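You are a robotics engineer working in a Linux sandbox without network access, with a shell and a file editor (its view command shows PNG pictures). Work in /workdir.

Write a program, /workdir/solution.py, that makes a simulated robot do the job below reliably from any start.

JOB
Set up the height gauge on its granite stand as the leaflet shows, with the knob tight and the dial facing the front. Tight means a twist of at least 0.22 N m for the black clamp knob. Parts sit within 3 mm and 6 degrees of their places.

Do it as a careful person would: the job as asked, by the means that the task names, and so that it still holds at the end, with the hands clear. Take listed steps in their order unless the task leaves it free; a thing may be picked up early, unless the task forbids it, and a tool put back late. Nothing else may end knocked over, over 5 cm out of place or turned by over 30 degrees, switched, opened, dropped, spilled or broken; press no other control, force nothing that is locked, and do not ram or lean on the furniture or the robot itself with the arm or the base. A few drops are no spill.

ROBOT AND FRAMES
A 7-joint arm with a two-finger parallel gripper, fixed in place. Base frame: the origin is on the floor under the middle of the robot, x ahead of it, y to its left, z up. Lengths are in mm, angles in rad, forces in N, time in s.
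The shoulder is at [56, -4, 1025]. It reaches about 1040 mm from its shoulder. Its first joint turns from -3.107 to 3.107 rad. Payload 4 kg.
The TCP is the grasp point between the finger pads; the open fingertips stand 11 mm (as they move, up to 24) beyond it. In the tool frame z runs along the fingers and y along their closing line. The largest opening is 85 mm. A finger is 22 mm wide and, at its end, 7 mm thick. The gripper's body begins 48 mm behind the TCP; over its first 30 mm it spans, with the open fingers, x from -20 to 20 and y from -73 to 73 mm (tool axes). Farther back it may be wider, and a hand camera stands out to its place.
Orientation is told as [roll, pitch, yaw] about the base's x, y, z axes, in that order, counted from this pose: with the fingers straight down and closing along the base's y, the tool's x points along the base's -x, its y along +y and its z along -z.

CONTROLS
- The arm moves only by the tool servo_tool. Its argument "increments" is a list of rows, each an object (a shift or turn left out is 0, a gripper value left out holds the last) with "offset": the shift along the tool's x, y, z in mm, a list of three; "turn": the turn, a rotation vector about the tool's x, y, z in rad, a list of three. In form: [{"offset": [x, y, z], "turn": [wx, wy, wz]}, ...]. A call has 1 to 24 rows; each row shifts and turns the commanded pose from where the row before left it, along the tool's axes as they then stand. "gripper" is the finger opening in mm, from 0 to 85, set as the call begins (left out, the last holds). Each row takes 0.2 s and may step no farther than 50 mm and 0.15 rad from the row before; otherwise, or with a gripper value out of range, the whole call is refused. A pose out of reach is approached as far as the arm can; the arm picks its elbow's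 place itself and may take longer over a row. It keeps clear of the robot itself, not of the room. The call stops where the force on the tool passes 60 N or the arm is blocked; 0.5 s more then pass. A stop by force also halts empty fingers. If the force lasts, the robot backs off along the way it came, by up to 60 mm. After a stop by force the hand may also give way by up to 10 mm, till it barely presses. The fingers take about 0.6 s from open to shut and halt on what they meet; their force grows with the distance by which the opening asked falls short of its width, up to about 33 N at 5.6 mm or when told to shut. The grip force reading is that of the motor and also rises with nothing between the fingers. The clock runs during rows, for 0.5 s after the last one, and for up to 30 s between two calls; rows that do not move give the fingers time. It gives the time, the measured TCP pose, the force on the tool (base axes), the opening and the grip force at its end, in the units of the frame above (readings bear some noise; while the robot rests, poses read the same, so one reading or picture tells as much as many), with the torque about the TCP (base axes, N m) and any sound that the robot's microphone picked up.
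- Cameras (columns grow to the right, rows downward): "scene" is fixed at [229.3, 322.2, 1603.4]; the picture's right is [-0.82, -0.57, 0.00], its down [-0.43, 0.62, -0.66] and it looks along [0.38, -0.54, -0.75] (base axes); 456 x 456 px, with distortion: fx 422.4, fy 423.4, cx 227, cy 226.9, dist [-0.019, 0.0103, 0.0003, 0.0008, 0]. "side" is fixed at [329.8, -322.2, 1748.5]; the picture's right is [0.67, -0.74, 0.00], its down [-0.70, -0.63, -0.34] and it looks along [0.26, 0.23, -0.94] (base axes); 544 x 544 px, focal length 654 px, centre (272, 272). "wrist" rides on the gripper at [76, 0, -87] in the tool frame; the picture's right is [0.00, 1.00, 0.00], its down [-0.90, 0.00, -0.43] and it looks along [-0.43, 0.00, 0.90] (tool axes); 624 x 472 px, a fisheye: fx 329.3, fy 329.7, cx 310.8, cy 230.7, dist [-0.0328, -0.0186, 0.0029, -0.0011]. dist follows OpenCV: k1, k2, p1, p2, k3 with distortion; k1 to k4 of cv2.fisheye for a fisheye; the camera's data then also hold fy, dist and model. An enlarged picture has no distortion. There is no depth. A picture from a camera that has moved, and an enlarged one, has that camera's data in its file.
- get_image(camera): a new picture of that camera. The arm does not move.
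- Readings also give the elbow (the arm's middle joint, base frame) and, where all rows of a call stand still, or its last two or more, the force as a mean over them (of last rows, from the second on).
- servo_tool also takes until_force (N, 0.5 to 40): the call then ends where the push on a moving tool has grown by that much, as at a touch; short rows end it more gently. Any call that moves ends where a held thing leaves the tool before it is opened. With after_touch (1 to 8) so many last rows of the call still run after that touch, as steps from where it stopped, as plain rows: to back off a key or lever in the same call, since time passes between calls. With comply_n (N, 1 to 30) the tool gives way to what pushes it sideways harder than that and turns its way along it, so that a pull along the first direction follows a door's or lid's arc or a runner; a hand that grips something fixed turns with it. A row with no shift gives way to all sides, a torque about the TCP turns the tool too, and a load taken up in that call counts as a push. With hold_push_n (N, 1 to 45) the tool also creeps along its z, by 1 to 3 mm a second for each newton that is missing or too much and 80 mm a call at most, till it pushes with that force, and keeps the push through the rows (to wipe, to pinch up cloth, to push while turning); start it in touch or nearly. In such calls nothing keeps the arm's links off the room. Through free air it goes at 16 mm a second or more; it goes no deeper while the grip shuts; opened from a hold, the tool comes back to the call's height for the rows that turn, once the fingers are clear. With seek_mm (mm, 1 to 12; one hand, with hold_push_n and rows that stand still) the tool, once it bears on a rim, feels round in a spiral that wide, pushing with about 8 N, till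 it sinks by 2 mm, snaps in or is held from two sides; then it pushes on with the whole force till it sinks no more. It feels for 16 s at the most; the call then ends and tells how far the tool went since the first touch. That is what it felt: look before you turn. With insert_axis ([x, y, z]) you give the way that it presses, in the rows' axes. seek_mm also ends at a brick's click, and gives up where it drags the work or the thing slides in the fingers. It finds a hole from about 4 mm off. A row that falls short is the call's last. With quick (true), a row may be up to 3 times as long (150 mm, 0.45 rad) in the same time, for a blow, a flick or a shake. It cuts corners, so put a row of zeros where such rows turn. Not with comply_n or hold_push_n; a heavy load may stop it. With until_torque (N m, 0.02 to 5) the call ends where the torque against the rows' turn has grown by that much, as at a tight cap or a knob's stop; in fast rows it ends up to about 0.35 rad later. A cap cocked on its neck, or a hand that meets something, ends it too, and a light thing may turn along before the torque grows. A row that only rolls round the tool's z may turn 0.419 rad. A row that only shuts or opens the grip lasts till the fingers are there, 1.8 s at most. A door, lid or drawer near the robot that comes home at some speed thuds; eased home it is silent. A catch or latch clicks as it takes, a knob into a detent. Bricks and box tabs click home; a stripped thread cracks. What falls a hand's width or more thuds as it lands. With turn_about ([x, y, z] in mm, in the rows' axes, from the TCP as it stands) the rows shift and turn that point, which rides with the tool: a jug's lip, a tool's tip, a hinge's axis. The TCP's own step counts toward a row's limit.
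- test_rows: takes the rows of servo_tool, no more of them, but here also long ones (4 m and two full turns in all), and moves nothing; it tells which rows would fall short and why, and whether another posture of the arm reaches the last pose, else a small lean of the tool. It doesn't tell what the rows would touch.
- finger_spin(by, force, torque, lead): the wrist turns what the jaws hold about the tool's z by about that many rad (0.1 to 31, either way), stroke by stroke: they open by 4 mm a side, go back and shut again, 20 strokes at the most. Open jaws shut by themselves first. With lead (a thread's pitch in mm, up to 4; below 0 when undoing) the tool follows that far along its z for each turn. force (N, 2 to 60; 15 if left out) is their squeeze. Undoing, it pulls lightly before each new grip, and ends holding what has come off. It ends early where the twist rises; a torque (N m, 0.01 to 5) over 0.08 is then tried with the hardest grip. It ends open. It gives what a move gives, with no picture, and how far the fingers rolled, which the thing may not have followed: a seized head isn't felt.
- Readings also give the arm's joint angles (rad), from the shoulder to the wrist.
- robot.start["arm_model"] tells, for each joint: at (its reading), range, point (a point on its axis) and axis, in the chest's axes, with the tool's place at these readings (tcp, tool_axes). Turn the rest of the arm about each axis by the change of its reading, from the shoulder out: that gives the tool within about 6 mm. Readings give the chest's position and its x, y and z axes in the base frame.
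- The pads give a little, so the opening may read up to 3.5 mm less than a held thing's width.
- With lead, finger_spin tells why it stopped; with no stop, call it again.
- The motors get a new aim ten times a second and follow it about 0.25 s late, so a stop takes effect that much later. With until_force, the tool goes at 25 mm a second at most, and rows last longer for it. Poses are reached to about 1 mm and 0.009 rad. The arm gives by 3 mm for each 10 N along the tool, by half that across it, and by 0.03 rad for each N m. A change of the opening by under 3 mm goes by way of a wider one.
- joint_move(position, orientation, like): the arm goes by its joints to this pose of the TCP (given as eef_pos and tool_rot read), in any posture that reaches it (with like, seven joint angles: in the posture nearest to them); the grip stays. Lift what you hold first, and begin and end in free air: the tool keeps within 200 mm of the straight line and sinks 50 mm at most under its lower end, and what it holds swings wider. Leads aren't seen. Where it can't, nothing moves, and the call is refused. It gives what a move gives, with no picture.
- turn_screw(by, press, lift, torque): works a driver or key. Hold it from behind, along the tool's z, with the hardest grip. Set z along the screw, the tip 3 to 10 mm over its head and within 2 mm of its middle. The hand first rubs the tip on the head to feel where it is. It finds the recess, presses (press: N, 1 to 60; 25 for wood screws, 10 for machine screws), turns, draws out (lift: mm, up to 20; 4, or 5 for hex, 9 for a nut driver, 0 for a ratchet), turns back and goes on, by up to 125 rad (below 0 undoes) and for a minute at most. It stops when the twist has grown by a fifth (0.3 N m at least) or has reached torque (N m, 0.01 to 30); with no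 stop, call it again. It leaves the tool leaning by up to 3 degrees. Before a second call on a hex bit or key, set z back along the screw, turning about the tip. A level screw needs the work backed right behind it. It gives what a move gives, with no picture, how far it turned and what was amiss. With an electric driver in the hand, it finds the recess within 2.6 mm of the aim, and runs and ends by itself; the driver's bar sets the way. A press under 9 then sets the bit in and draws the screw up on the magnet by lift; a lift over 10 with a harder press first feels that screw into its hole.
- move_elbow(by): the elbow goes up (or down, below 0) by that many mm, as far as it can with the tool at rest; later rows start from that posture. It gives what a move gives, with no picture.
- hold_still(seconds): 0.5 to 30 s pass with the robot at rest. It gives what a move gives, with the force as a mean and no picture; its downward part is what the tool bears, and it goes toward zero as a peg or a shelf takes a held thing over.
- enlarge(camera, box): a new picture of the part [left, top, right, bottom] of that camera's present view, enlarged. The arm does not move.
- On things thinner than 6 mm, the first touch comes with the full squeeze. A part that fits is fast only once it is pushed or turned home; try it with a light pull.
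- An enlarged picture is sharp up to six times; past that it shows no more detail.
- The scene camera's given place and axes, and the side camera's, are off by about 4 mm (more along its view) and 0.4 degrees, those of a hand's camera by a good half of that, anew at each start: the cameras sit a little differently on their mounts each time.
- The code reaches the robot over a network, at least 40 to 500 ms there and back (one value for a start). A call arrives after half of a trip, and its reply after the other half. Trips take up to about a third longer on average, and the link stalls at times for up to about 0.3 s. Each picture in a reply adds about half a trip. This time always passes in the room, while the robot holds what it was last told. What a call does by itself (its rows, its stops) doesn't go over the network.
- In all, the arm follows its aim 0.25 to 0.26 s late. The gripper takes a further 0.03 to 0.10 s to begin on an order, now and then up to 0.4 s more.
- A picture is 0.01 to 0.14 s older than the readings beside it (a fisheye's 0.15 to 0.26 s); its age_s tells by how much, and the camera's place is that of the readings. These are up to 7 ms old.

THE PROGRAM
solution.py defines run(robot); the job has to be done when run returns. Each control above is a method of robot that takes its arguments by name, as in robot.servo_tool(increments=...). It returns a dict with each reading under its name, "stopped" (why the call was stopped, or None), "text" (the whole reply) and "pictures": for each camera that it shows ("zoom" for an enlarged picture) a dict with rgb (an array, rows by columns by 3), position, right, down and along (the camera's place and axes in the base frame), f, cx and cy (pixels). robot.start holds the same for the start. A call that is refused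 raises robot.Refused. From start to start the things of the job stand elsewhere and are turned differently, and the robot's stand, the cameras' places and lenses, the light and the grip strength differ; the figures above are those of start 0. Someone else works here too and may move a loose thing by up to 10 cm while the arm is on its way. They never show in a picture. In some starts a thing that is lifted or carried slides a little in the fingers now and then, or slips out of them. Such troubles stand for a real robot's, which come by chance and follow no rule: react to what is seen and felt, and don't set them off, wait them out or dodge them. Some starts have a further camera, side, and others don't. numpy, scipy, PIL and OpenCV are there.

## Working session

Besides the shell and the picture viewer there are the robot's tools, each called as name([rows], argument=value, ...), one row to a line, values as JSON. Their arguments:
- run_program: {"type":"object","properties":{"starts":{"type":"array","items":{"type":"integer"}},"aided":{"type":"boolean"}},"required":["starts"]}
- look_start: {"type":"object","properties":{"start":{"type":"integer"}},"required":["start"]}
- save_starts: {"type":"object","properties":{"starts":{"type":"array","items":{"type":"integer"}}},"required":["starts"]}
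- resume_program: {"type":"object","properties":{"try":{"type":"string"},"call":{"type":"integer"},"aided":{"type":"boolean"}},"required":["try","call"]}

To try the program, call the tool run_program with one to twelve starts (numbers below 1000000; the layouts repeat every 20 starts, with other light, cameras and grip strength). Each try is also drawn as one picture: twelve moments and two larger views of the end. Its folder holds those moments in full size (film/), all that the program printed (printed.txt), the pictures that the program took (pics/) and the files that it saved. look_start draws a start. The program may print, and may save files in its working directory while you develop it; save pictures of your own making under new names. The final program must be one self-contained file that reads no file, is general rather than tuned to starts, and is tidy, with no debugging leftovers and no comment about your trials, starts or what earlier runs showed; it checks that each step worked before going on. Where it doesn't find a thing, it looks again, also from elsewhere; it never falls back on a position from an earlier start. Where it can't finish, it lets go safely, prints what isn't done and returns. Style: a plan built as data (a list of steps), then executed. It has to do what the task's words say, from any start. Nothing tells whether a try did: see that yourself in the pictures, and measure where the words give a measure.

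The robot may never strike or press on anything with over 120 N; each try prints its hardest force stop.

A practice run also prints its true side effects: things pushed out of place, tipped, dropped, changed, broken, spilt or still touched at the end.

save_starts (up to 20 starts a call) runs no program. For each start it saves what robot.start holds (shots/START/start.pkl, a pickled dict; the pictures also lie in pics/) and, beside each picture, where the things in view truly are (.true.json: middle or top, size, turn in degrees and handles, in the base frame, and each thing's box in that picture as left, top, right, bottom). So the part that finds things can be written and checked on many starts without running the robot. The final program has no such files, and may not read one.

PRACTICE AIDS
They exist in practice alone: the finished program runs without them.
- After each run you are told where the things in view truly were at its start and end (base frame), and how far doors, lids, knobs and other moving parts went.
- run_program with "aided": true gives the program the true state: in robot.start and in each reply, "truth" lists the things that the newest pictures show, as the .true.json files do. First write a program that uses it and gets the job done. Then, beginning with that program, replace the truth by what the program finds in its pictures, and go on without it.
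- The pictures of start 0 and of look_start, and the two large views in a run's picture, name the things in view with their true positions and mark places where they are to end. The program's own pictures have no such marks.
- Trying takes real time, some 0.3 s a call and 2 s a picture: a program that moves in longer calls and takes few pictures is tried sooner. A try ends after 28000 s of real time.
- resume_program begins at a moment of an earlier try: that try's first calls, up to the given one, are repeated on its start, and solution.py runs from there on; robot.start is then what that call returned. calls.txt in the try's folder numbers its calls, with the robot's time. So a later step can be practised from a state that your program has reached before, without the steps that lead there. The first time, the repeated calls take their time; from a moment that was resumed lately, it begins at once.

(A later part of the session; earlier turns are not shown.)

View /workdir/pics/m_side0.png

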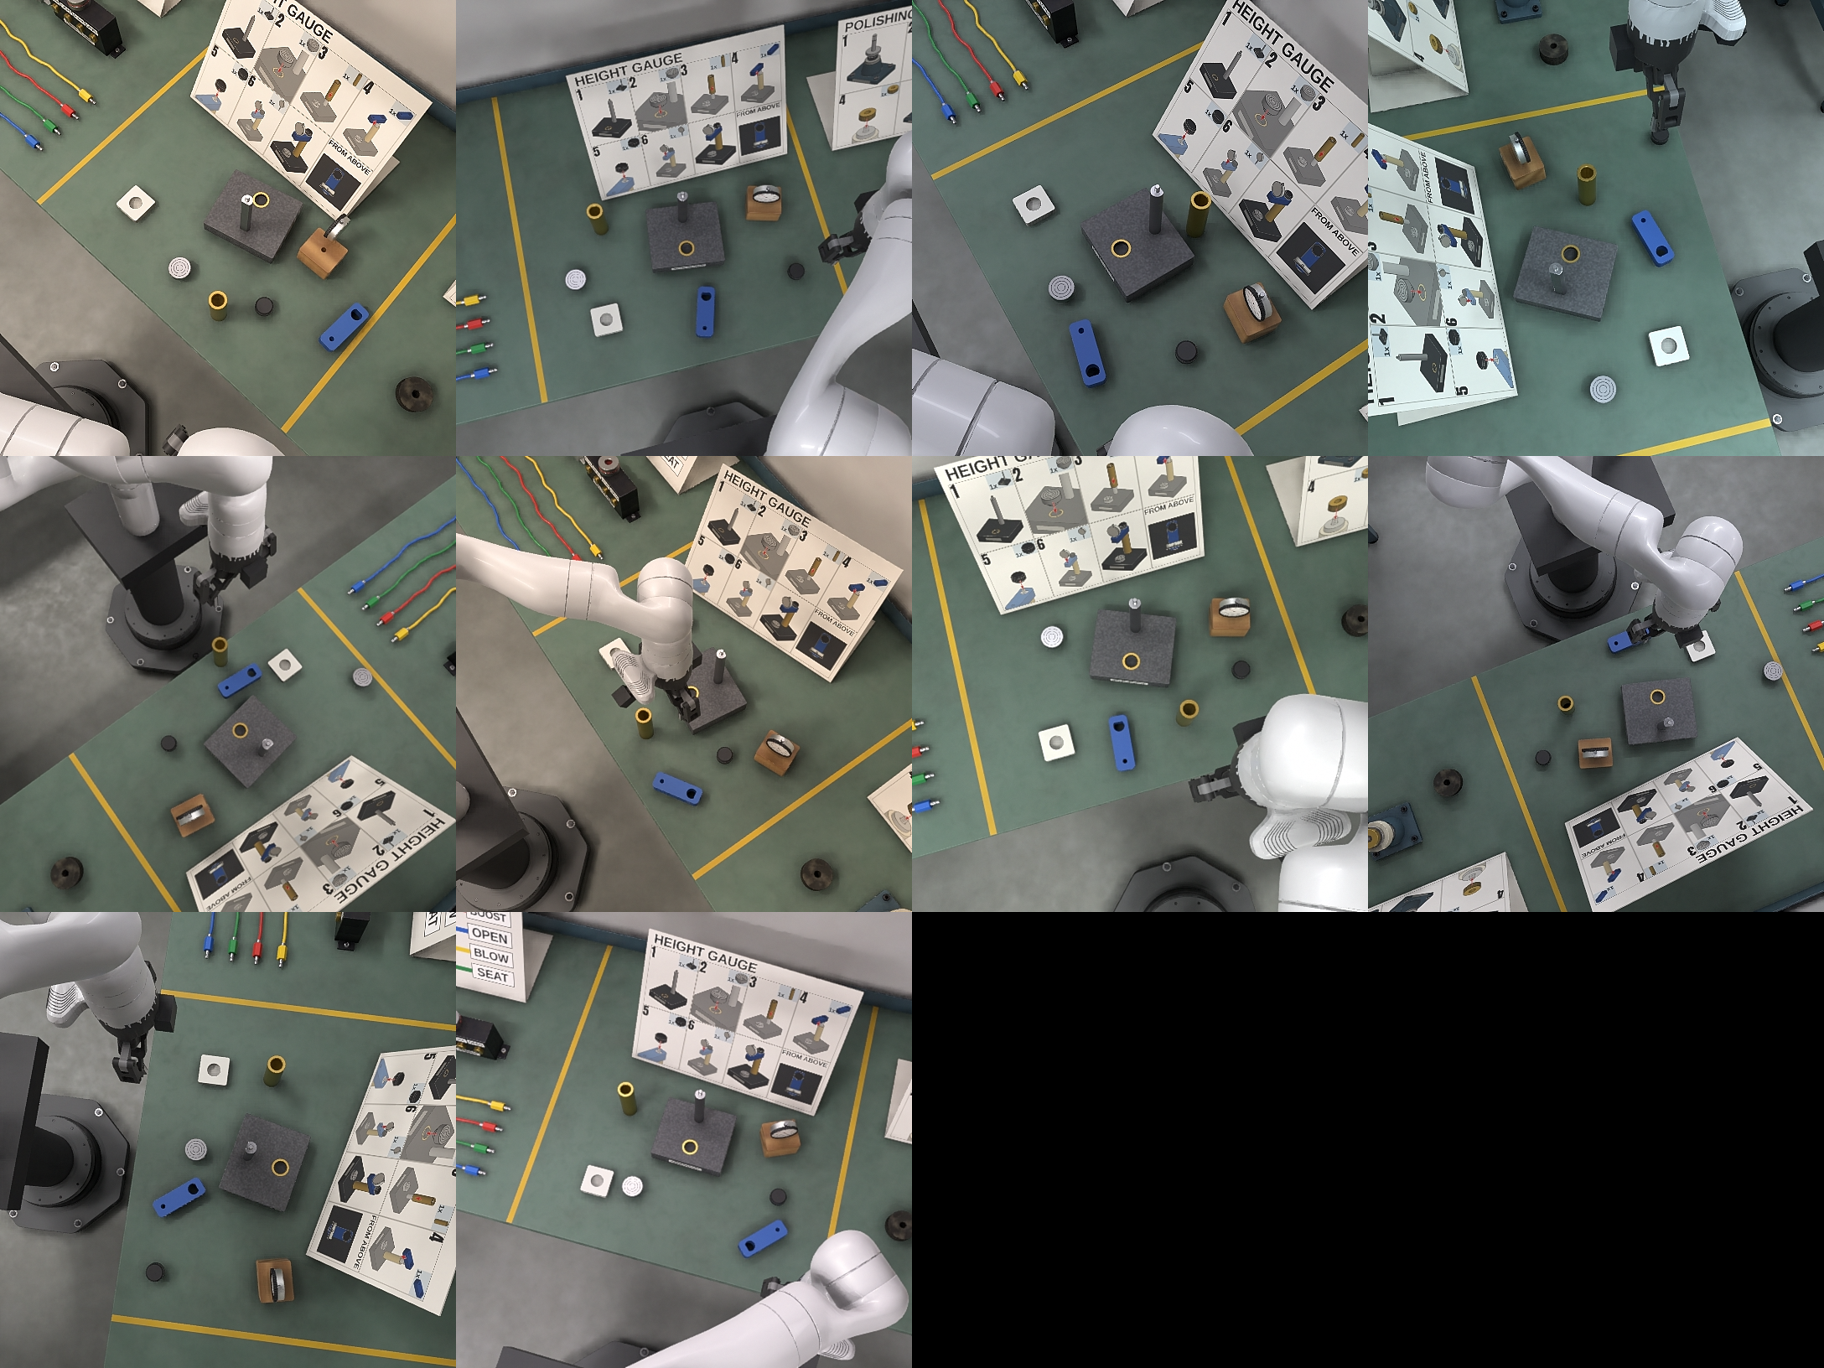

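View /workdir/pics/m_side1.png

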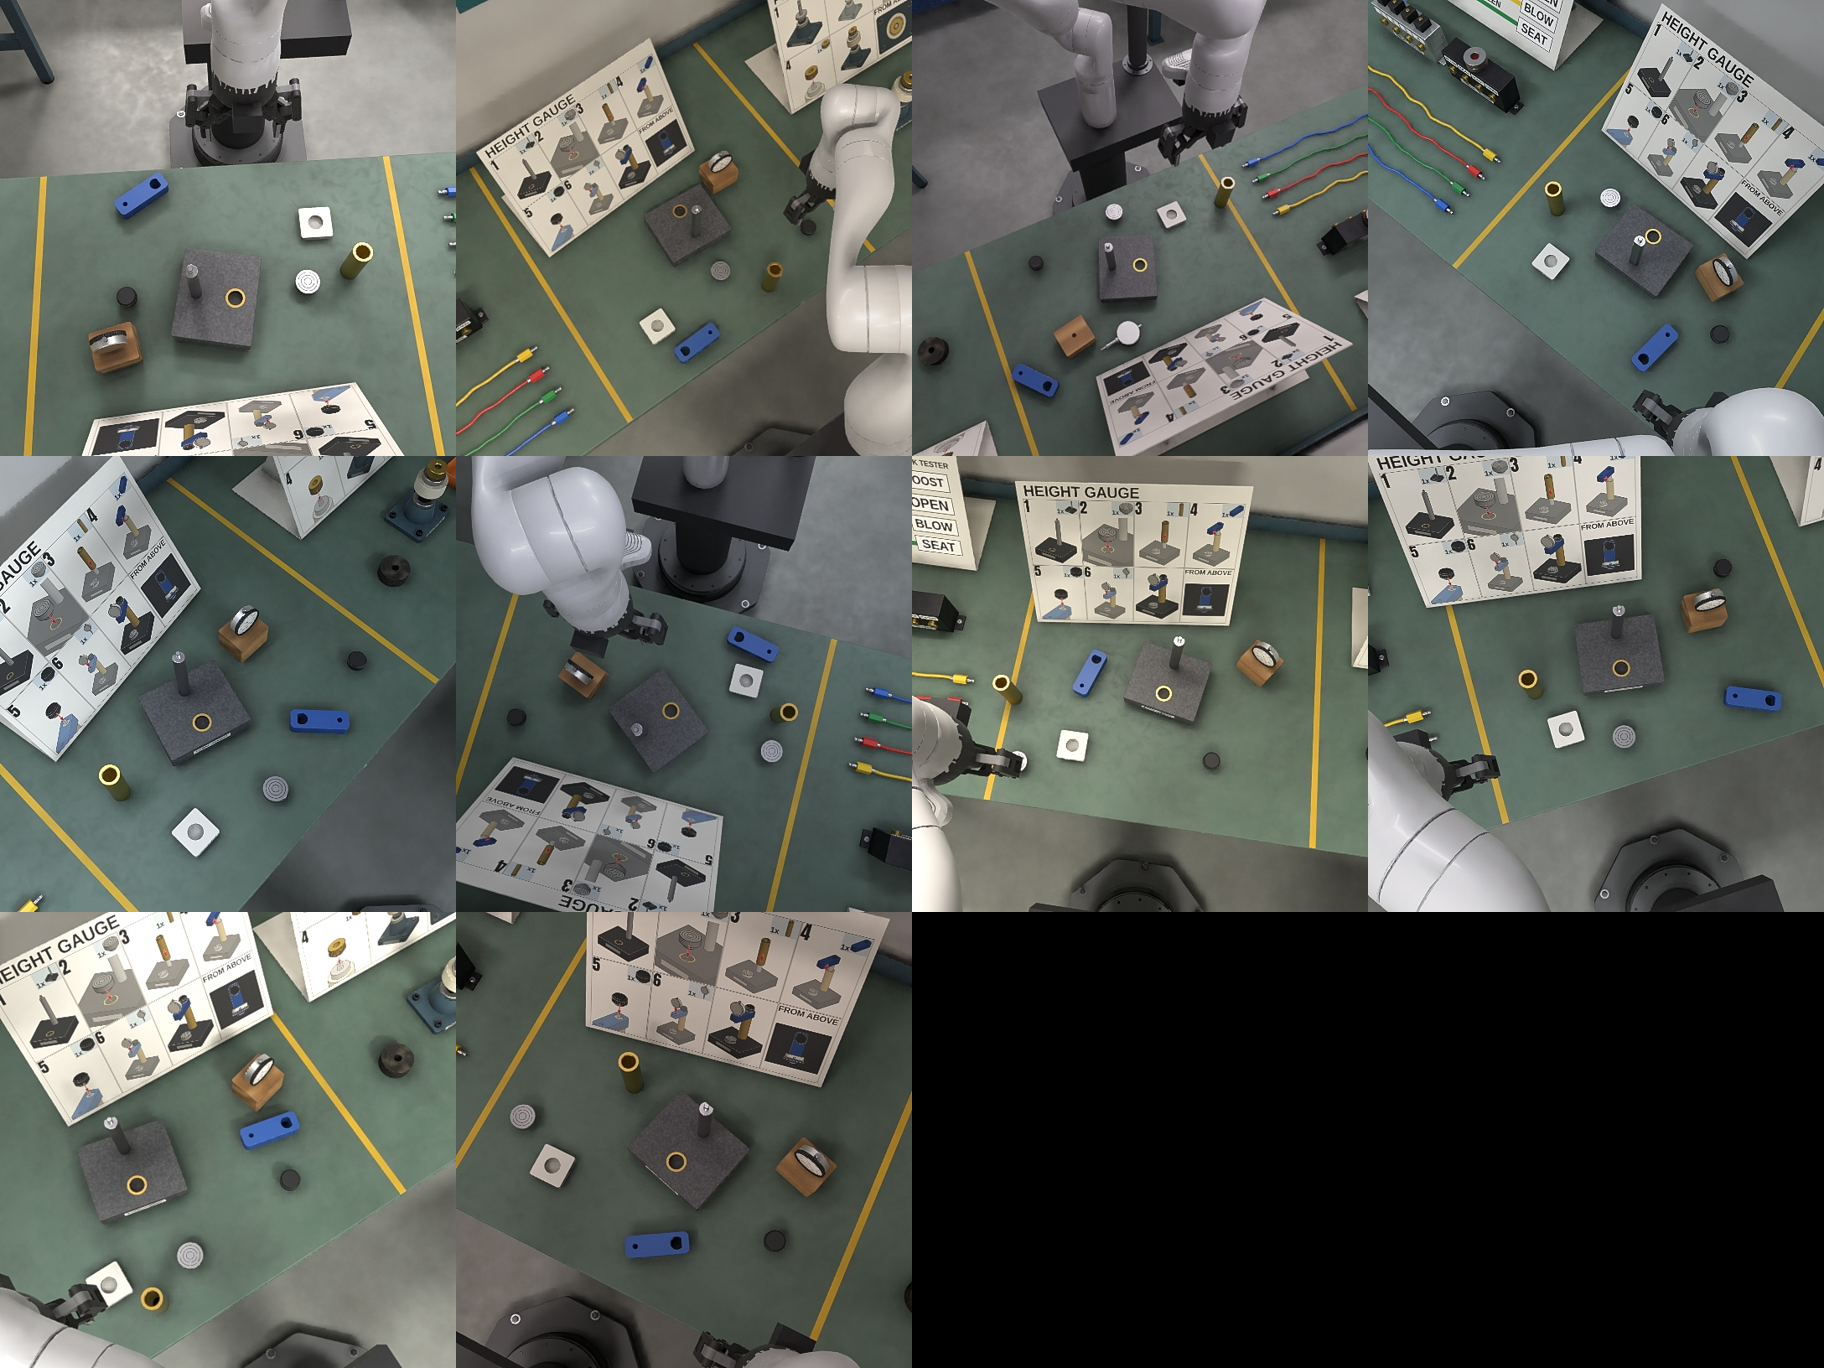

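View /workdir/pics/m_scene0.png

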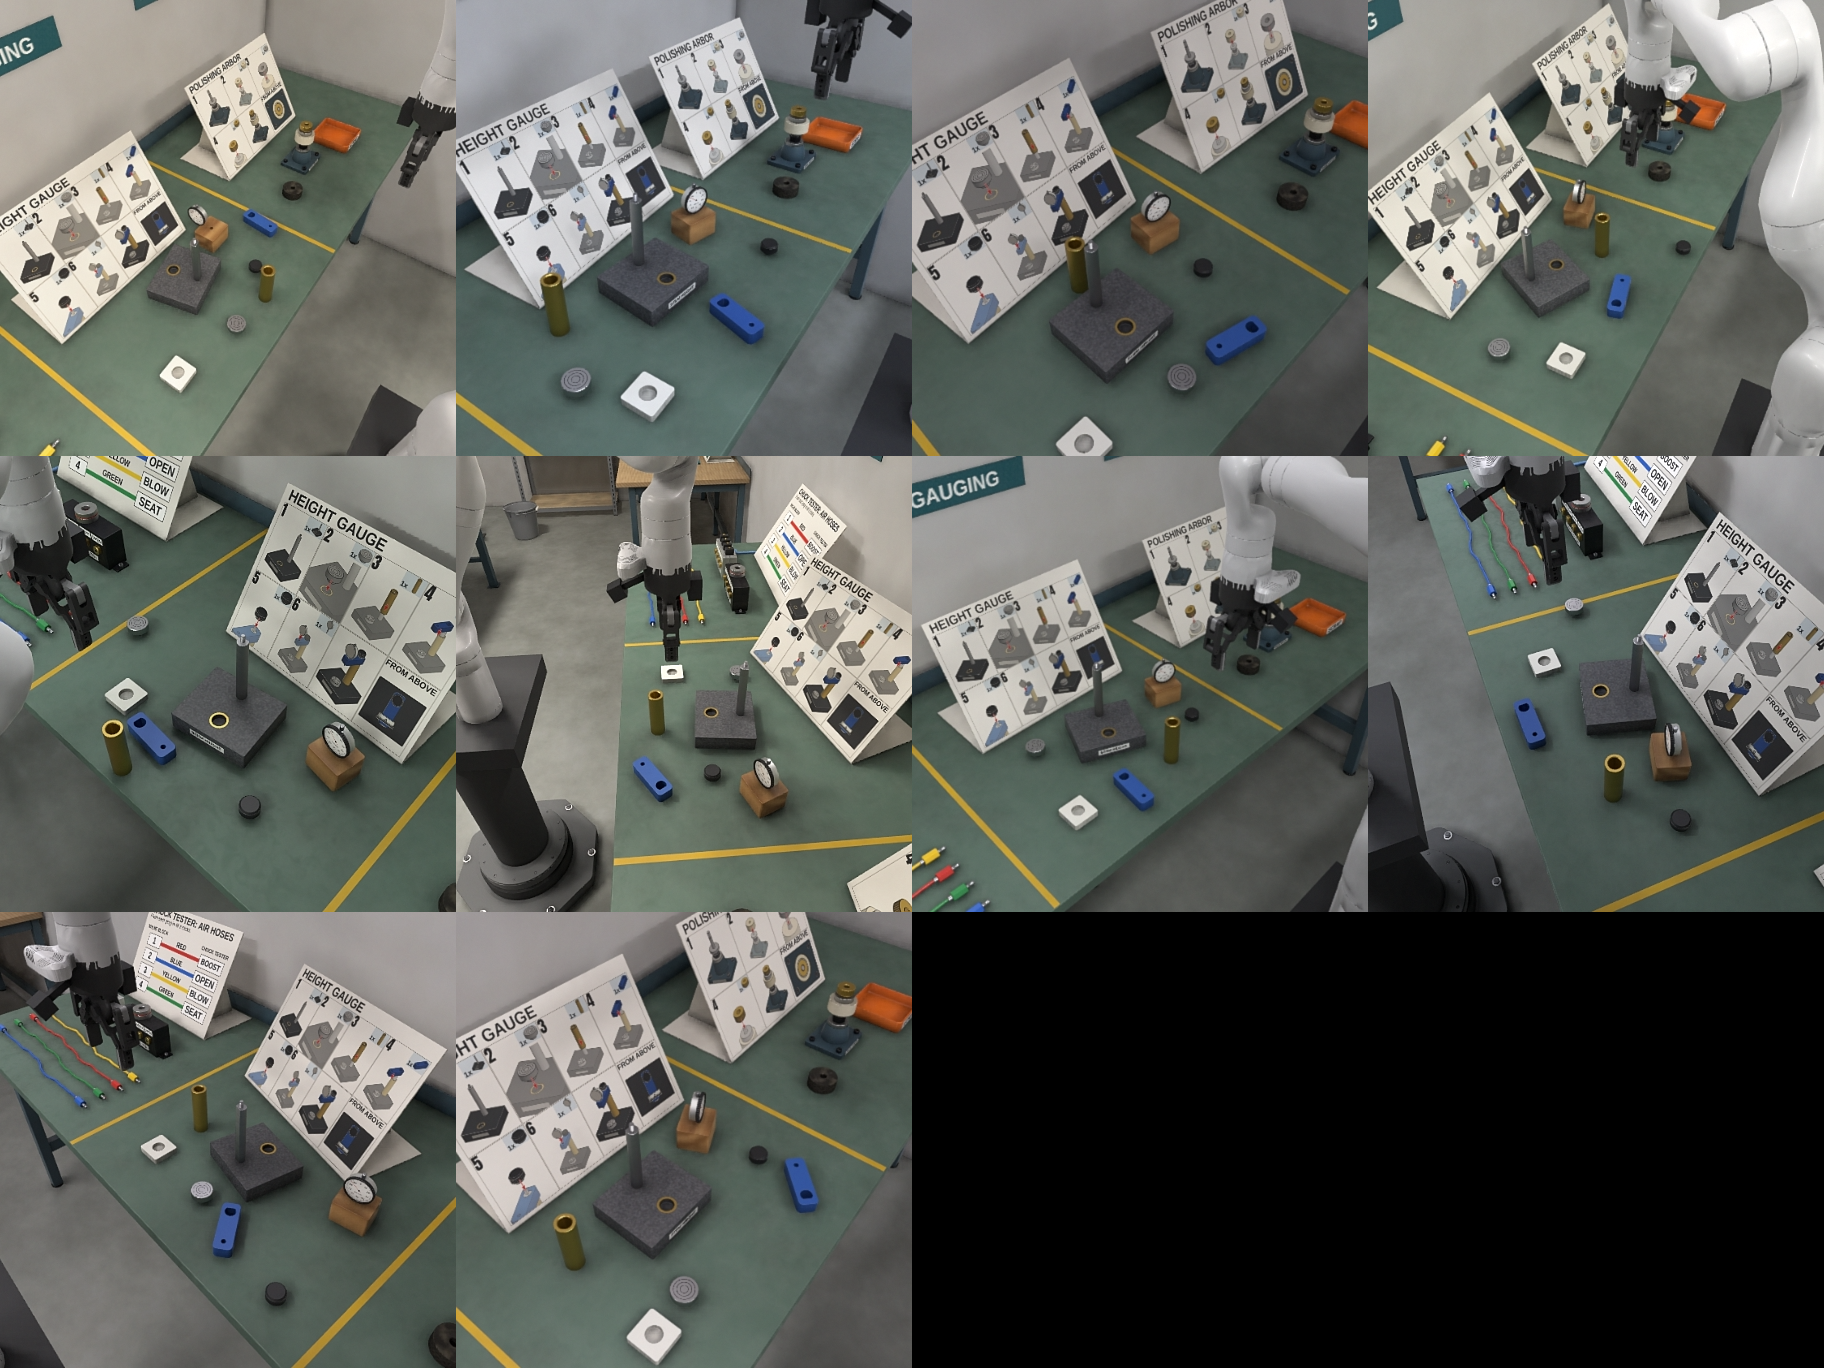

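```bash
cd /workdir; mkdir -p dev; cat > solution.py <<'EOF'
import numpy as np, cv2, pickle
from PIL import Image
def proj(c,P):
    d=np.array(P,float)-c['position']
    return c['cx']+c['f']*(d@c['right'])/(d@c['along']), c['cy']+c['f']*(d@c['down'])/(d@c['along'])
def run(robot):
    print([a for a in dir(robot) if not a.startswith('_')])
    print(robot.start.get('truth'))
    c=robot.start['pictures']['side']
    k=0
    for box in [(120,30,260,170),(250,30,390,170),(120,120,260,260),(250,120,390,260)]:
        r=robot.enlarge(camera='side',box=list(box))
        z=r['pictures']['zoom']
        print(r['text'],{a:b for a,b in z.items() if a!='rgb'},z['rgb'].shape)
    for t in robot.start['truth']:
        u,v=proj(c,t['centre'])
        w=45 if 'stand' not in t['name'] else 75
        try:
            r=robot.enlarge(camera='side',box=[int(u-w),int(v-w),int(u+w),int(v+w)])
            print(t['name'],r['pictures']['zoom']['rgb'].shape)
        except robot.Refused as e: print(t['name'],e)
EOF
```

```text
(no output)
```

run_program(starts=[16], aided=true)

```text
start 16: the program ran to its end; ended at 4 s after 15 calls; force stops 0; side effects: none; picture: runs/002_start16/film.png
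truly, at the start (base frame, mm): granite gauge stand middle [625.0, 17.0, 831.0], turned -101.0 degrees; round anvil middle [421.0, 292.0, 752.0], turned 51.0 degrees; brass height sleeve middle [553.0, 329.0, 794.0], turned -138.0 degrees; blue gauge arm middle [625.0, 181.0, 752.0], turned -108.0 degrees; dial gauge middle [693.0, -167.0, 801.0], turned -126.0 degrees; black clamp knob middle [478.0, -89.0, 751.0], turned 27.0 degrees; anvil holder middle [470.0, 190.0, 747.0], turned -90.0 degrees; blue hose plug middle [425.0, 445.0, 748.0], turned -176.0 degrees; green hose plug middle [475.0, 445.0, 748.0], turned -176.0 degrees; red hose plug middle [525.0, 445.0, 748.0], turned -176.0 degrees; yellow hose plug middle [575.0, 445.0, 748.0], turned -176.0 degrees
truly, at the end (base frame, mm): granite gauge stand middle [625.0, 17.0, 831.0], turned -101.0 degrees; round anvil middle [421.0, 292.0, 752.0], turned 51.0 degrees; brass height sleeve middle [553.0, 329.0, 794.0], turned -138.0 degrees; blue gauge arm middle [625.0, 181.0, 752.0], turned -108.0 degrees; dial gauge middle [693.0, -167.0, 801.0], turned -126.0 degrees; black clamp knob middle [478.0, -89.0, 751.0], turned 27.0 degrees; anvil holder middle [470.0, 190.0, 747.0], turned -90.0 degrees; blue hose plug middle [425.0, 445.0, 748.0], turned -176.0 degrees; green hose plug middle [475.0, 445.0, 748.0], turned -176.0 degrees; red hose plug middle [525.0, 445.0, 748.0], turned -176.0 degrees; yellow hose plug middle [575.0, 445.0, 748.0], turned -176.0 degrees
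.0, -167.0, 801.0], 'size': [56.0, 19.0, 107.0], 'yaw': -126.0, 'tilt': 0, 'foot_top_z': [748.0, 855.0]}, {'name': 'black clamp knob', 'centre': [478.0, -89.0, 751.0], 'size': [34.0, 34.0, 22.0], 'yaw': 27.0, 'tilt': 0, 'foot_top_z': [740.0, 762.0]}, {'name': 'anvil holder', 'centre': [470.0, 190.0, 747.0], 'size': [56.0, 56.0, 14.0], 'yaw': -90.0, 'tilt': 0, 'foot_top_z': [740.0, 754.0]}, {'name': 'blue hose plug', 'centre': [425.0, 445.0, 748.0], 'size': [16.0, 18.0, 51.0], 'yaw': -176.0, 'tilt': 90, 'foot_top_z': [740.0, 756.0]}, {'name': 'green hose plug', 'centre': [475.0, 445.0, 748.0], 'size': [16.0, 18.0, 51.0], 'yaw': -176.0, 'tilt': 90, 'foot_top_z': [740.0, 756.0]}, {'name': 'red hose plug', 'centre': [525.0, 445.0, 748.0], 'size': [16.0, 18.0, 51.0], 'yaw': -176.0, 'tilt': 90, 'foot_top_z': [740.0, 756.0]}, {'name': 'yellow hose plug', 'centre': [575.0, 445.0, 748.0], 'size': [16.0, 18.0, 51.0], 'yaw': -176.0, 'tilt': 90, 'foot_top_z': [740.0, 756.0]}]
3.89 times; it has an f, cx and cy of its own {'position': array([ 334.1,   37.3, 1690.5]), 'right': array([ 0.1419, -0.9899,  0.    ]), 'down': array([-0.948 , -0.1359, -0.2877]), 'along': array([ 0.2848,  0.0408, -0.9577]), 'f': 2178.9, 'cx': 590.6, 'cy': 940.3, 'age_s': 0.071} (544, 544, 3)
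3.89 times; it has an f, cx and cy of its own {'position': array([ 334.1,   37.3, 1690.5]), 'right': array([ 0.1419, -0.9899,  0.    ]), 'down': array([-0.948 , -0.1359, -0.2877]), 'along': array([ 0.2848,  0.0408, -0.9577]), 'f': 2178.9, 'cx': 85.5, 'cy': 940.3, 'age_s': 0.066} (544, 544, 3)
3.89 times; it has an f, cx and cy of its own {'position': array([ 334.1,   37.3, 1690.5]), 'right': array([ 0.1419, -0.9899,  0.    ]), 'down': array([-0.948 , -0.1359, -0.2877]), 'along': array([ 0.2848,  0.0408, -0.9577]), 'f': 2178.9, 'cx': 590.6, 'cy': 590.6, 'age_s': 0.117} (544, 544, 3)
3.89 times; it has an f, cx and cy of its own {'position': array([ 334.1,   37.3, 1690.5]), 'right': array([ 0.1419, -0.9899,  0.    ]), 'down': array([-0.948 , -0.1359, -0.2877]), 'along': array([ 0.2848,  0.0408, -0.9577]), 'f': 2178.9, 'cx': 85.5, 'cy': 590.6, 'age_s': 0.102} (544, 544, 3)
granite gauge stand (544, 544, 3)
round anvil (544, 544, 3)
brass height sleeve (544, 544, 3)
blue gauge arm (544, 544, 3)
dial gauge (544, 544, 3)
black clamp knob (544, 544, 3)
anvil holder (544, 544, 3)
blue hose plug -4 is not a number from 0 to 544
green hose plug (544, 544, 3)
red hose plug (544, 544, 3)
yellow hose plug (544, 544, 3)
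```

```bash
cd /workdir; ls runs runs/002_start16 runs/002_start16/pics; head -c 1500 runs/002_start16/printed.txt; cat > dev/mont.py <<'EOF'
import sys
from PIL import Image, ImageDraw
def mont(files,out,cols=3,n=None):
    ims=[Image.open(f).convert('RGB') for f in files]
    w=n or max(i.width for i in ims); h=max(int(i.height*w/i.width) for i in ims) if n else max(i.height for i in ims)
    rows=(len(ims)+cols-1)//cols
    M=Image.new('RGB',(cols*w,rows*h))
    for k,i in enumerate(ims):
        if n: i=i.resize((w,int(i.height*w/i.width)),Image.LANCZOS)
        ImageDraw.Draw(i).text((3,3),files[k].split('/')[-1],fill=(255,255,0))
        M.paste(i,((k%cols)*w,(k//cols)*h))
    M.save(out)
if __name__=='__main__':
    mont(sys.argv[4:],sys.argv[1],int(sys.argv[2]),int(sys.argv[3]) or None)
EOF
f=(runs/002_start16/pics/*zoom*.png); python dev/mont.py pics/a.png 2 0 ${f[@]:0:4};  python dev/mont.py pics/b.png 3 0 ${f[@]:4:6}
```

```text
runs:
002_start16

runs/002_start16:
calls.txt
film
film.png
pics
printed.txt
solution.py

runs/002_start16/pics:
000_scene.json
000_scene.png
000_side.json
000_side.png
000_wrist.json
000_wrist.png
001_zoom.json
001_zoom.png
002_zoom.json
002_zoom.png
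003_zoom.json
003_zoom.png
004_zoom.json
004_zoom.png
005_zoom.json
005_zoom.png
006_zoom.json
006_zoom.png
007_zoom.json
007_zoom.png
008_zoom.json
008_zoom.png
009_zoom.json
009_zoom.png
010_zoom.json
010_zoom.png
011_zoom.json
011_zoom.png
012_zoom.json
012_zoom.png
013_zoom.json
013_zoom.png
014_zoom.json
014_zoom.png
['Refused', 'start']
[{'name': 'granite gauge stand', 'centre': [625.0, 17.0, 831.0], 'size': [150.0, 130.0, 182.0], 'yaw': -101.0, 'tilt': 0, 'foot_top_z': [740.0, 922.0]}, {'name': 'round anvil', 'centre': [421.0, 292.0, 752.0], 'size': [42.0, 42.0, 24.0], 'yaw': 51.0, 'tilt': 0, 'foot_top_z': [740.0, 764.0]}, {'name': 'brass height sleeve', 'centre': [553.0, 329.0, 794.0], 'size': [32.0, 32.0, 108.0], 'yaw': -138.0, 'tilt': 0, 'foot_top_z': [740.0, 848.0]}, {'name': 'blue gauge arm', 'centre': [625.0, 181.0, 752.0], 'size': [34.0, 100.0, 24.0], 'yaw': -108.0, 'tilt': 0, 'foot_top_z': [740.0, 764.0]}, {'name': 'dial gauge', 'centre': [693.0, -167.0, 801.0], 'size': [56.0, 19.0, 107.0], 'yaw': -126.0, 'tilt': 0, 'foot_top_z': [748.0, 855.0]}, {'name': 'black clamp knob', 'centre': [478.0, -89.0, 751.0], 'size': [34.0, 34.0, 22.0], 'yaw': 27.0, 'tilt': 0, 'foot_top_z': [740.0, 762.0]}, {'name': 'anvil holder', 'centre': [470.0, 190.0, 747.0], 'size': [56.0, 56.0, 14.0], 'yaw': -90.0, 'tilt': 0, 'foot_top_z': [740.0, 754.0]}, {'name': 'blue hose plug', 'centre': [425.0, 445.0, 748.0], 'size': [16.0, 18.0, 51.0], 'yaw': -176.0, 'tilt': 90, 'foot_top_z': [740.0, 756.0]}, {'name': 'green hose plug', 'centre': [475.0, 445.0, 748.0], 'size': [16.0, 18.0, 51.0], 'yaw': -176.0, 'tilt': 90, 'foot_top_z': [740.0, 756.0]}, {'name': 'red hose plug', 'centre': [525.0, 445.0, 748.0], 'size': [16.0, 18.0, 51.0], 'yaw': -176.0, 'tilt': 90, 'foot_top_z': [740.0, 756.0]},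 {'name': 'yellow hose
```

View /workdir/pics/a.png

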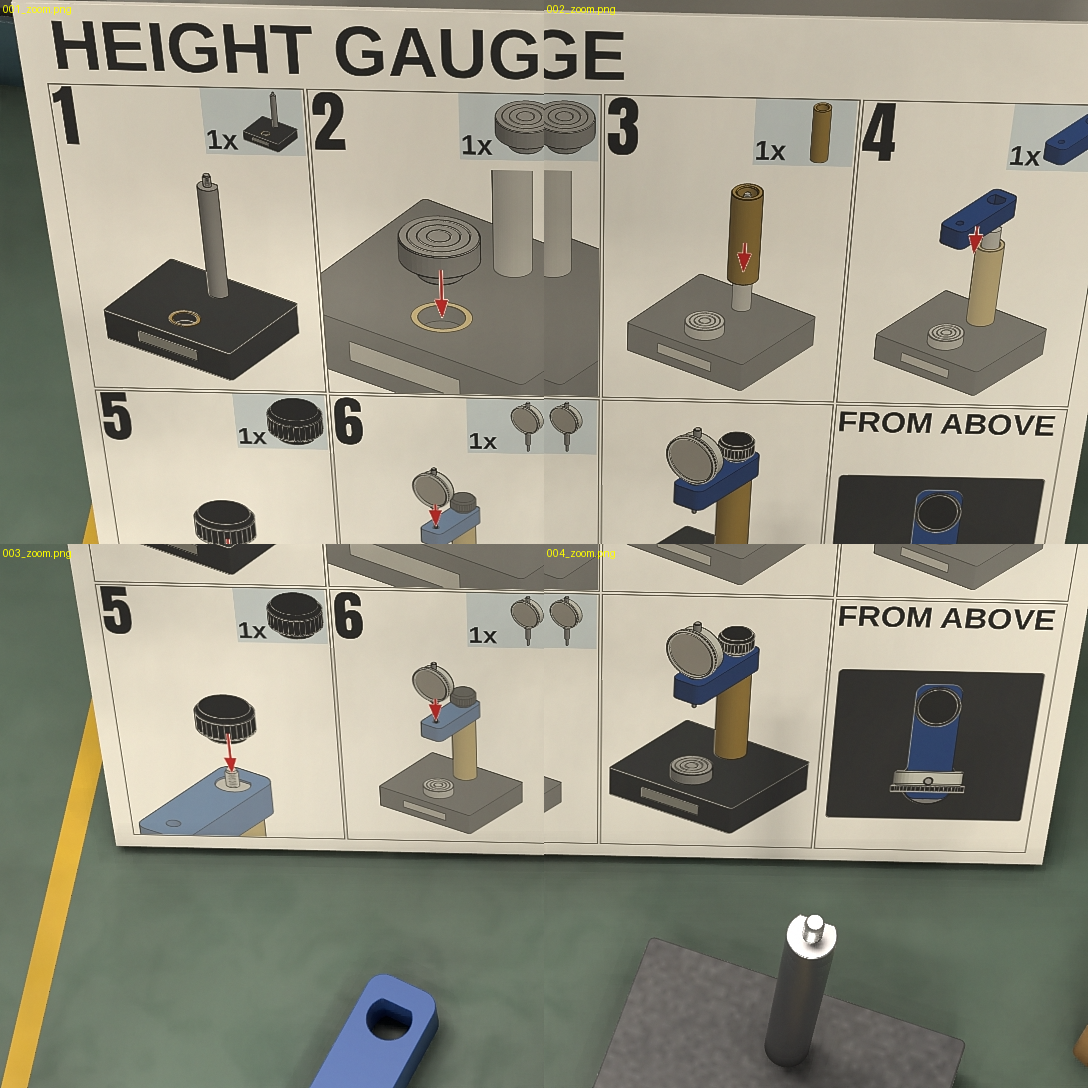

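View /workdir/pics/b.png

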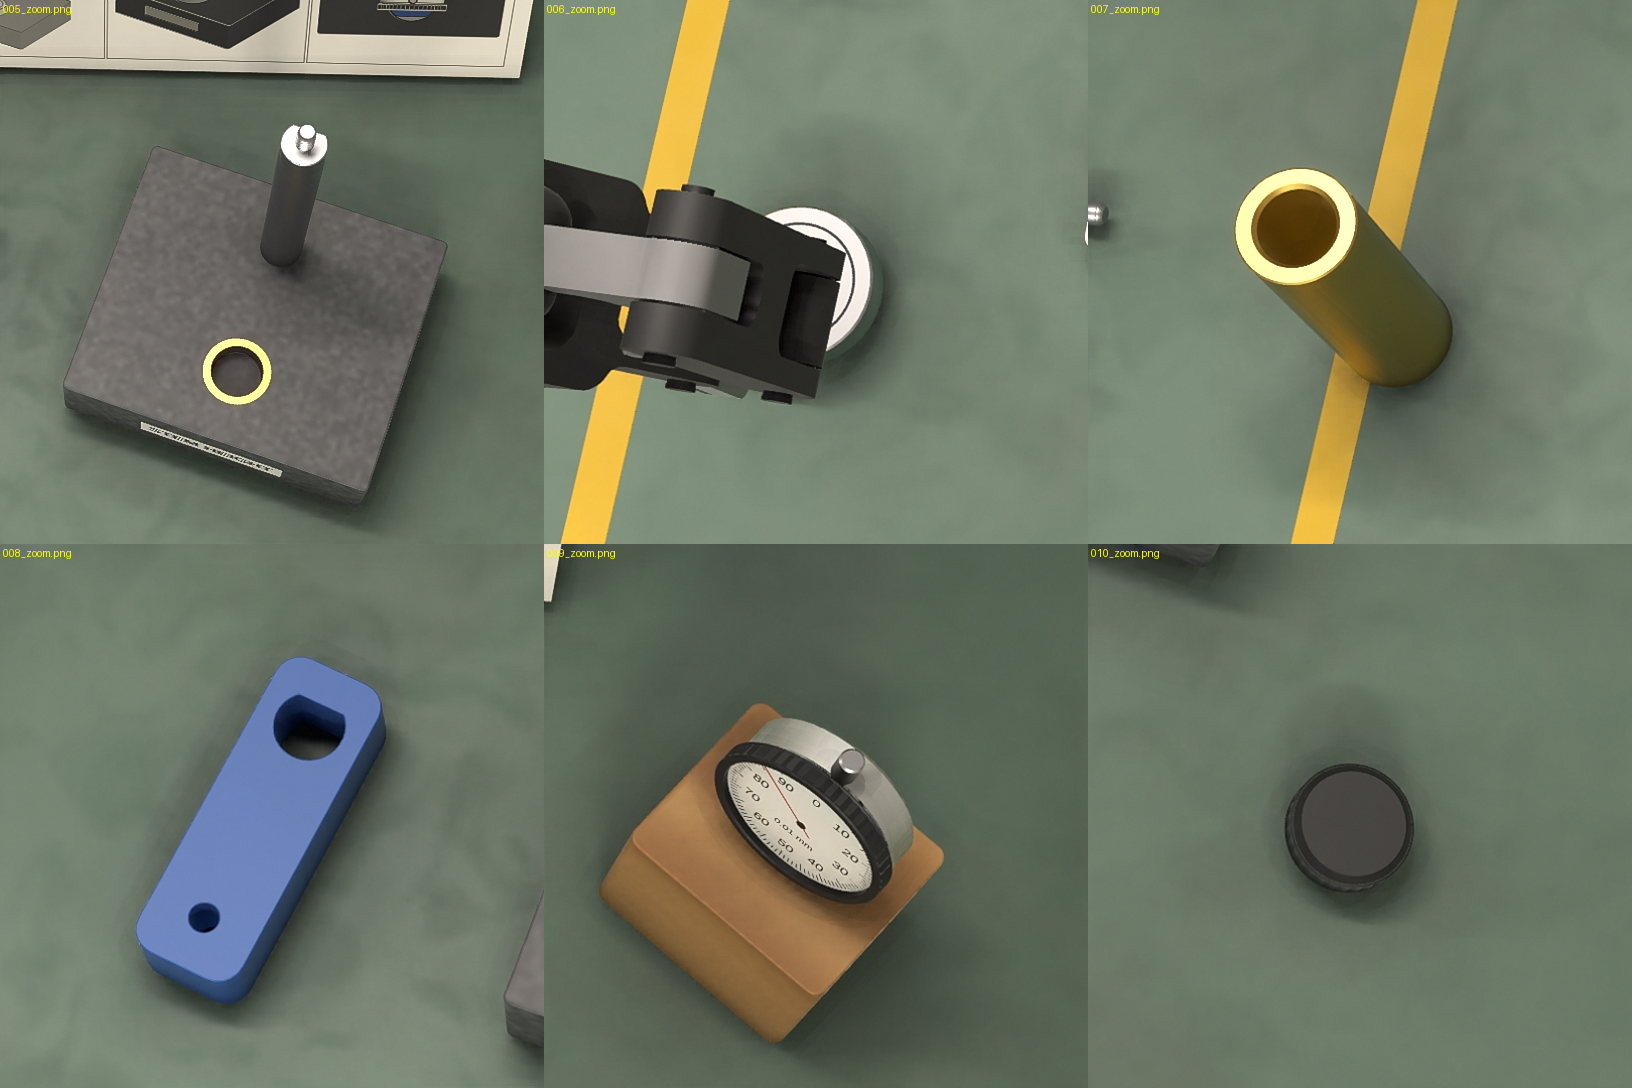

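```bash
cd /workdir; cat > dev/base0.py <<'EOF'
import numpy as np, cv2, pickle, time
from scipy.spatial.transform import Rotation as Rot
R0=np.diag([-1.,1,-1])
def rot_of(rpy): return Rot.from_euler('xyz',rpy).as_matrix()@R0
def down(yaw,pitch=0,roll=0): return Rot.from_euler('xyz',[roll,pitch,yaw]).as_matrix()@R0
class A:
    def __init__(s,robot):
        s.robot=robot; s.take(robot.start); s.log=[]
    def take(s,r):
        s.r=r
        if 'eef_pos' in r: s.p=np.array(r['eef_pos'],float); s.R=rot_of(r['tool_rot']); s.st=r
        return r
    def rows(s,p,R,step=45,turn=.14):
        p=np.array(p,float)
        w=Rot.from_matrix(s.R.T@R).as_rotvec()
        n=max(1,int(np.ceil(max(np.linalg.norm(p-s.p)/step,np.linalg.norm(w)/turn))))
        out=[];Rc=s.R
        for i in range(n):
            out.append({'offset':(Rc.T@(p-s.p)/n).tolist(),'turn':(w/n).tolist()})
            Rc=Rc@Rot.from_rotvec(w/n).as_matrix()
        return out
    def go(s,p,R=None,step=45,turn=.14,**k):
        R=s.R if R is None else R
        rows=s.rows(p,R,step,turn)
        for i in range(0,len(rows),24):
            s.take(s.robot.servo_tool(increments=rows[i:i+24],**k))
        print('go',np.round(p,1),'err',np.round(s.p-p,2),np.round(Rot.from_matrix(s.R@R.T).as_rotvec(),4),s.r['stopped'],s.r['clock'],s.r['joint angles'],list(s.r.get('pictures',{})))
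        return s.r
    def wrist(s):
        r=s.robot.get_image(camera='wrist'); return r['pictures']['wrist']
    def zoom(s,cam,c,P,half):
        u,v=proj(c,P)[0]
        H,W=c['rgb'].shape[:2]
        hx=half*W/H
        u=min(max(u,hx),W-hx); v=min(max(v,half),H-half)
        r=s.robot.enlarge(camera=cam,box=[int(u-hx),int(v-half),int(u+hx),int(v+half)])
        z=r['pictures']['zoom']
        s.log.append(dict(z=z,p=s.p,R=s.R,c=c,P=P,text=r['text']))
        return z
def proj(c,P):
    d=np.atleast_2d(np.array(P,float))-c['position']
    q=np.c_[d@c['right'],d@c['down'],d@c['along']]
    x=q[:,:2]/q[:,2:]
    if c.get('model')=='fisheye':
        r=np.hypot(q[:,0],q[:,1]); t=np.arctan2(r,q[:,2]); k=c['dist']
        x=q[:,:2]*((t*(1+k[0]*t**2+k[1]*t**4+k[2]*t**6+k[3]*t**8))/np.maximum(r,1e-9))[:,None]
    elif c.get('model')=='radial':
        k=c['dist']; r2=(x**2).sum(1); g=1+k[0]*r2+k[1]*r2**2+k[4]*r2**3
        x=np.c_[x[:,0]*g+2*k[2]*x[:,0]*x[:,1]+k[3]*(r2+2*x[:,0]**2),x[:,1]*g+k[2]*(r2+2*x[:,1]**2)+2*k[3]*x[:,0]*x[:,1]]
    return x*[c['f'],c.get('fy',c['f'])]+[c['cx'],c['cy']]
EOF
cat dev/base0.py - > solution.py <<'EOF'
def run(robot):
    a=A(robot)
    T={t['name']:t for t in robot.start['truth']}
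    r=a.go([450,0,1100],down(0))
    print(r['text']); print(r.keys())
    for i in range(3):
        a.take(robot.servo_tool(increments=[{}])); print(a.p,a.r['tool_rot'],a.r['clock'])
    for i in range(3):
        a.take(robot.servo_tool(increments=[{'offset':[0.3,0,0]}])); print(a.p,a.r['tool_rot'],a.r['clock'])
    r=robot.get_image(camera='wrist'); print(r['text'], r.keys())
    r=robot.hold_still(seconds=0.5); print(r['text'], r.keys())
    r=robot.test_rows(increments=[{'offset':[0,0,100]},{'offset':[-700,0,0]}]); print(r)
    S=np.array(T['granite gauge stand']['centre'])
    for yaw in (0,1.0,-1.0):
        a.go([S[0]-20,S[1],1000],down(yaw))
        c=a.wrist()
        z=a.zoom('wrist',c,[S[0],S[1],850],130)
        print(a.log[-1]['text'],{k:v for k,v in z.items() if k!='rgb'},z['rgb'].shape,{k:v for k,v in c.items() if k!='rgb'})
    pickle.dump(a.log,open('log.pkl','wb'))
EOF
```

```text
(no output)
```

run_program(starts=[0], aided=true)

```text
start 0: the program ran to its end; ended at 17 s after 19 calls; force stops 0; side effects: none; picture: runs/003_start0/film.png
truly, at the start (base frame, mm): granite gauge stand middle [653.0, -102.0, 831.0], turned 103.0 degrees; round anvil middle [480.0, -69.0, 752.0], turned 65.0 degrees; brass height sleeve middle [470.0, -178.0, 794.0], turned -98.0 degrees; blue gauge arm middle [601.0, -366.0, 752.0], turned -96.0 degrees; dial gauge middle [717.0, -245.0, 801.0], turned 177.0 degrees; black clamp knob middle [533.0, -234.0, 751.0], turned -99.0 degrees
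truly, at the end (base frame, mm): granite gauge stand middle [653.0, -102.0, 831.0], turned 103.0 degrees; round anvil middle [480.0, -69.0, 752.0], turned 65.0 degrees; brass height sleeve middle [470.0, -178.0, 794.0], turned -98.0 degrees; blue gauge arm middle [601.0, -366.0, 752.0], turned -96.0 degrees; dial gauge middle [717.0, -245.0, 801.0], turned 177.0 degrees; black clamp knob middle [533.0, -234.0, 751.0], turned -99.0 degrees; gauge holder middle [680.0, -250.0, 764.0], turned -90.0 degrees; leaflet middle [862.0, -30.0, 873.0], turned -92.0 degrees; anvil holder middle [520.0, 90.0, 747.0], turned -90.0 degrees
ize': [34.0, 34.0, 22.0], 'yaw': -99.0, 'tilt': 0, 'foot_top_z': [740.0, 762.0]}, {'name': 'anvil holder', 'centre': [520.0, 90.0, 747.0], 'size': [56.0, 56.0, 14.0], 'yaw': -90.0, 'tilt': 0, 'foot_top_z': [740.0, 754.0]}], 'pictures': {}}
go [ 633. -102. 1000.] err [-2.1 -1.5  2.2] [0.002 0.002 0.002] None 10.2 [0.01, 0.707, 0.426, 1.005, -0.274, 1.48, -2.791] []
1.47 times; it has an f, cx and cy of its own {'position': array([ 555.5, -104.3, 1088.3]), 'right': array([-1.6e-03,  1.0e+00,  3.0e-04]), 'down': array([0.9042, 0.0012, 0.4271]), 'along': array([ 4.271e-01,  9.000e-04, -9.042e-01]), 'f': 485.6, 'cx': 309.0, 'cy': 348.3, 'age_s': 0.233} (624, 624, 3) {'position': array([ 555.5, -103.9, 1089.1]), 'right': array([-2.2e-03,  1.0e+00,  5.0e-04]), 'down': array([0.9045, 0.0018, 0.4265]), 'along': array([ 0.4265,  0.0015, -0.9045]), 'f': 329.3, 'cx': 310.8, 'cy': 230.7, 'fy': 329.7, 'dist': array([-0.0328, -0.0186,  0.0029, -0.0011]), 'model': 'fisheye', 'age_s': 0.22}
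go [ 633. -102. 1000.] err [ 0.3  1.5 -1.1] [-0.0047 -0.0017  0.002 ] None 12.5 [-0.075, 0.696, 0.218, 1.007, -0.136, 1.449, -1.881] []
1.43 times; it has an f, cx and cy of its own {'position': array([ 593. , -163.8, 1085.9]), 'right': array([-0.8425,  0.5386, -0.0019]), 'down': array([0.4864, 0.7623, 0.427 ]), 'along': array([ 0.2315,  0.3588, -0.9042]), 'f': 469.9, 'cx': 365.4, 'cy': 380.7, 'age_s': 0.217} (624, 624, 3) {'position': array([ 593. , -164. , 1085.9]), 'right': array([-0.8429,  0.5381, -0.002 ]), 'down': array([0.4858, 0.7626, 0.427 ]), 'along': array([ 0.2313,  0.3589, -0.9042]), 'f': 329.3, 'cx': 310.8, 'cy': 230.7, 'fy': 329.7, 'dist': array([-0.0328, -0.0186,  0.0029, -0.0011]), 'model': 'fisheye', 'age_s': 0.227}
go [ 633. -102. 1000.] err [-0.7  0.5  0.1] [-2.00e-04 -2.80e-03  2.53e-01] None 16.8 [0.305, 1.204, 1.927, 1.031, -1.414, 2.051, -3.058] []
1.45 times; it has an f, cx and cy of its own {'position': array([ 576.9,  -50.5, 1086.7]), 'right': array([6.785e-01, 7.347e-01, 2.000e-04]), 'down': array([ 0.663 , -0.6125,  0.4304]), 'along': array([ 0.3163, -0.2919, -0.9027]), 'f': 476.5, 'cx': 271.5, 'cy': 367.8, 'age_s': 0.222} (624, 624, 3) {'position': array([ 576.9,  -50.3, 1086.8]), 'right': array([6.783e-01, 7.348e-01, 3.000e-04]), 'down': array([ 0.663 , -0.6122,  0.431 ]), 'along': array([ 0.3168, -0.2921, -0.9024]), 'f': 329.3, 'cx': 310.8, 'cy': 230.7, 'fy': 329.7, 'dist': array([-0.0328, -0.0186,  0.0029, -0.0011]), 'model': 'fisheye', 'age_s': 0.232}
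```

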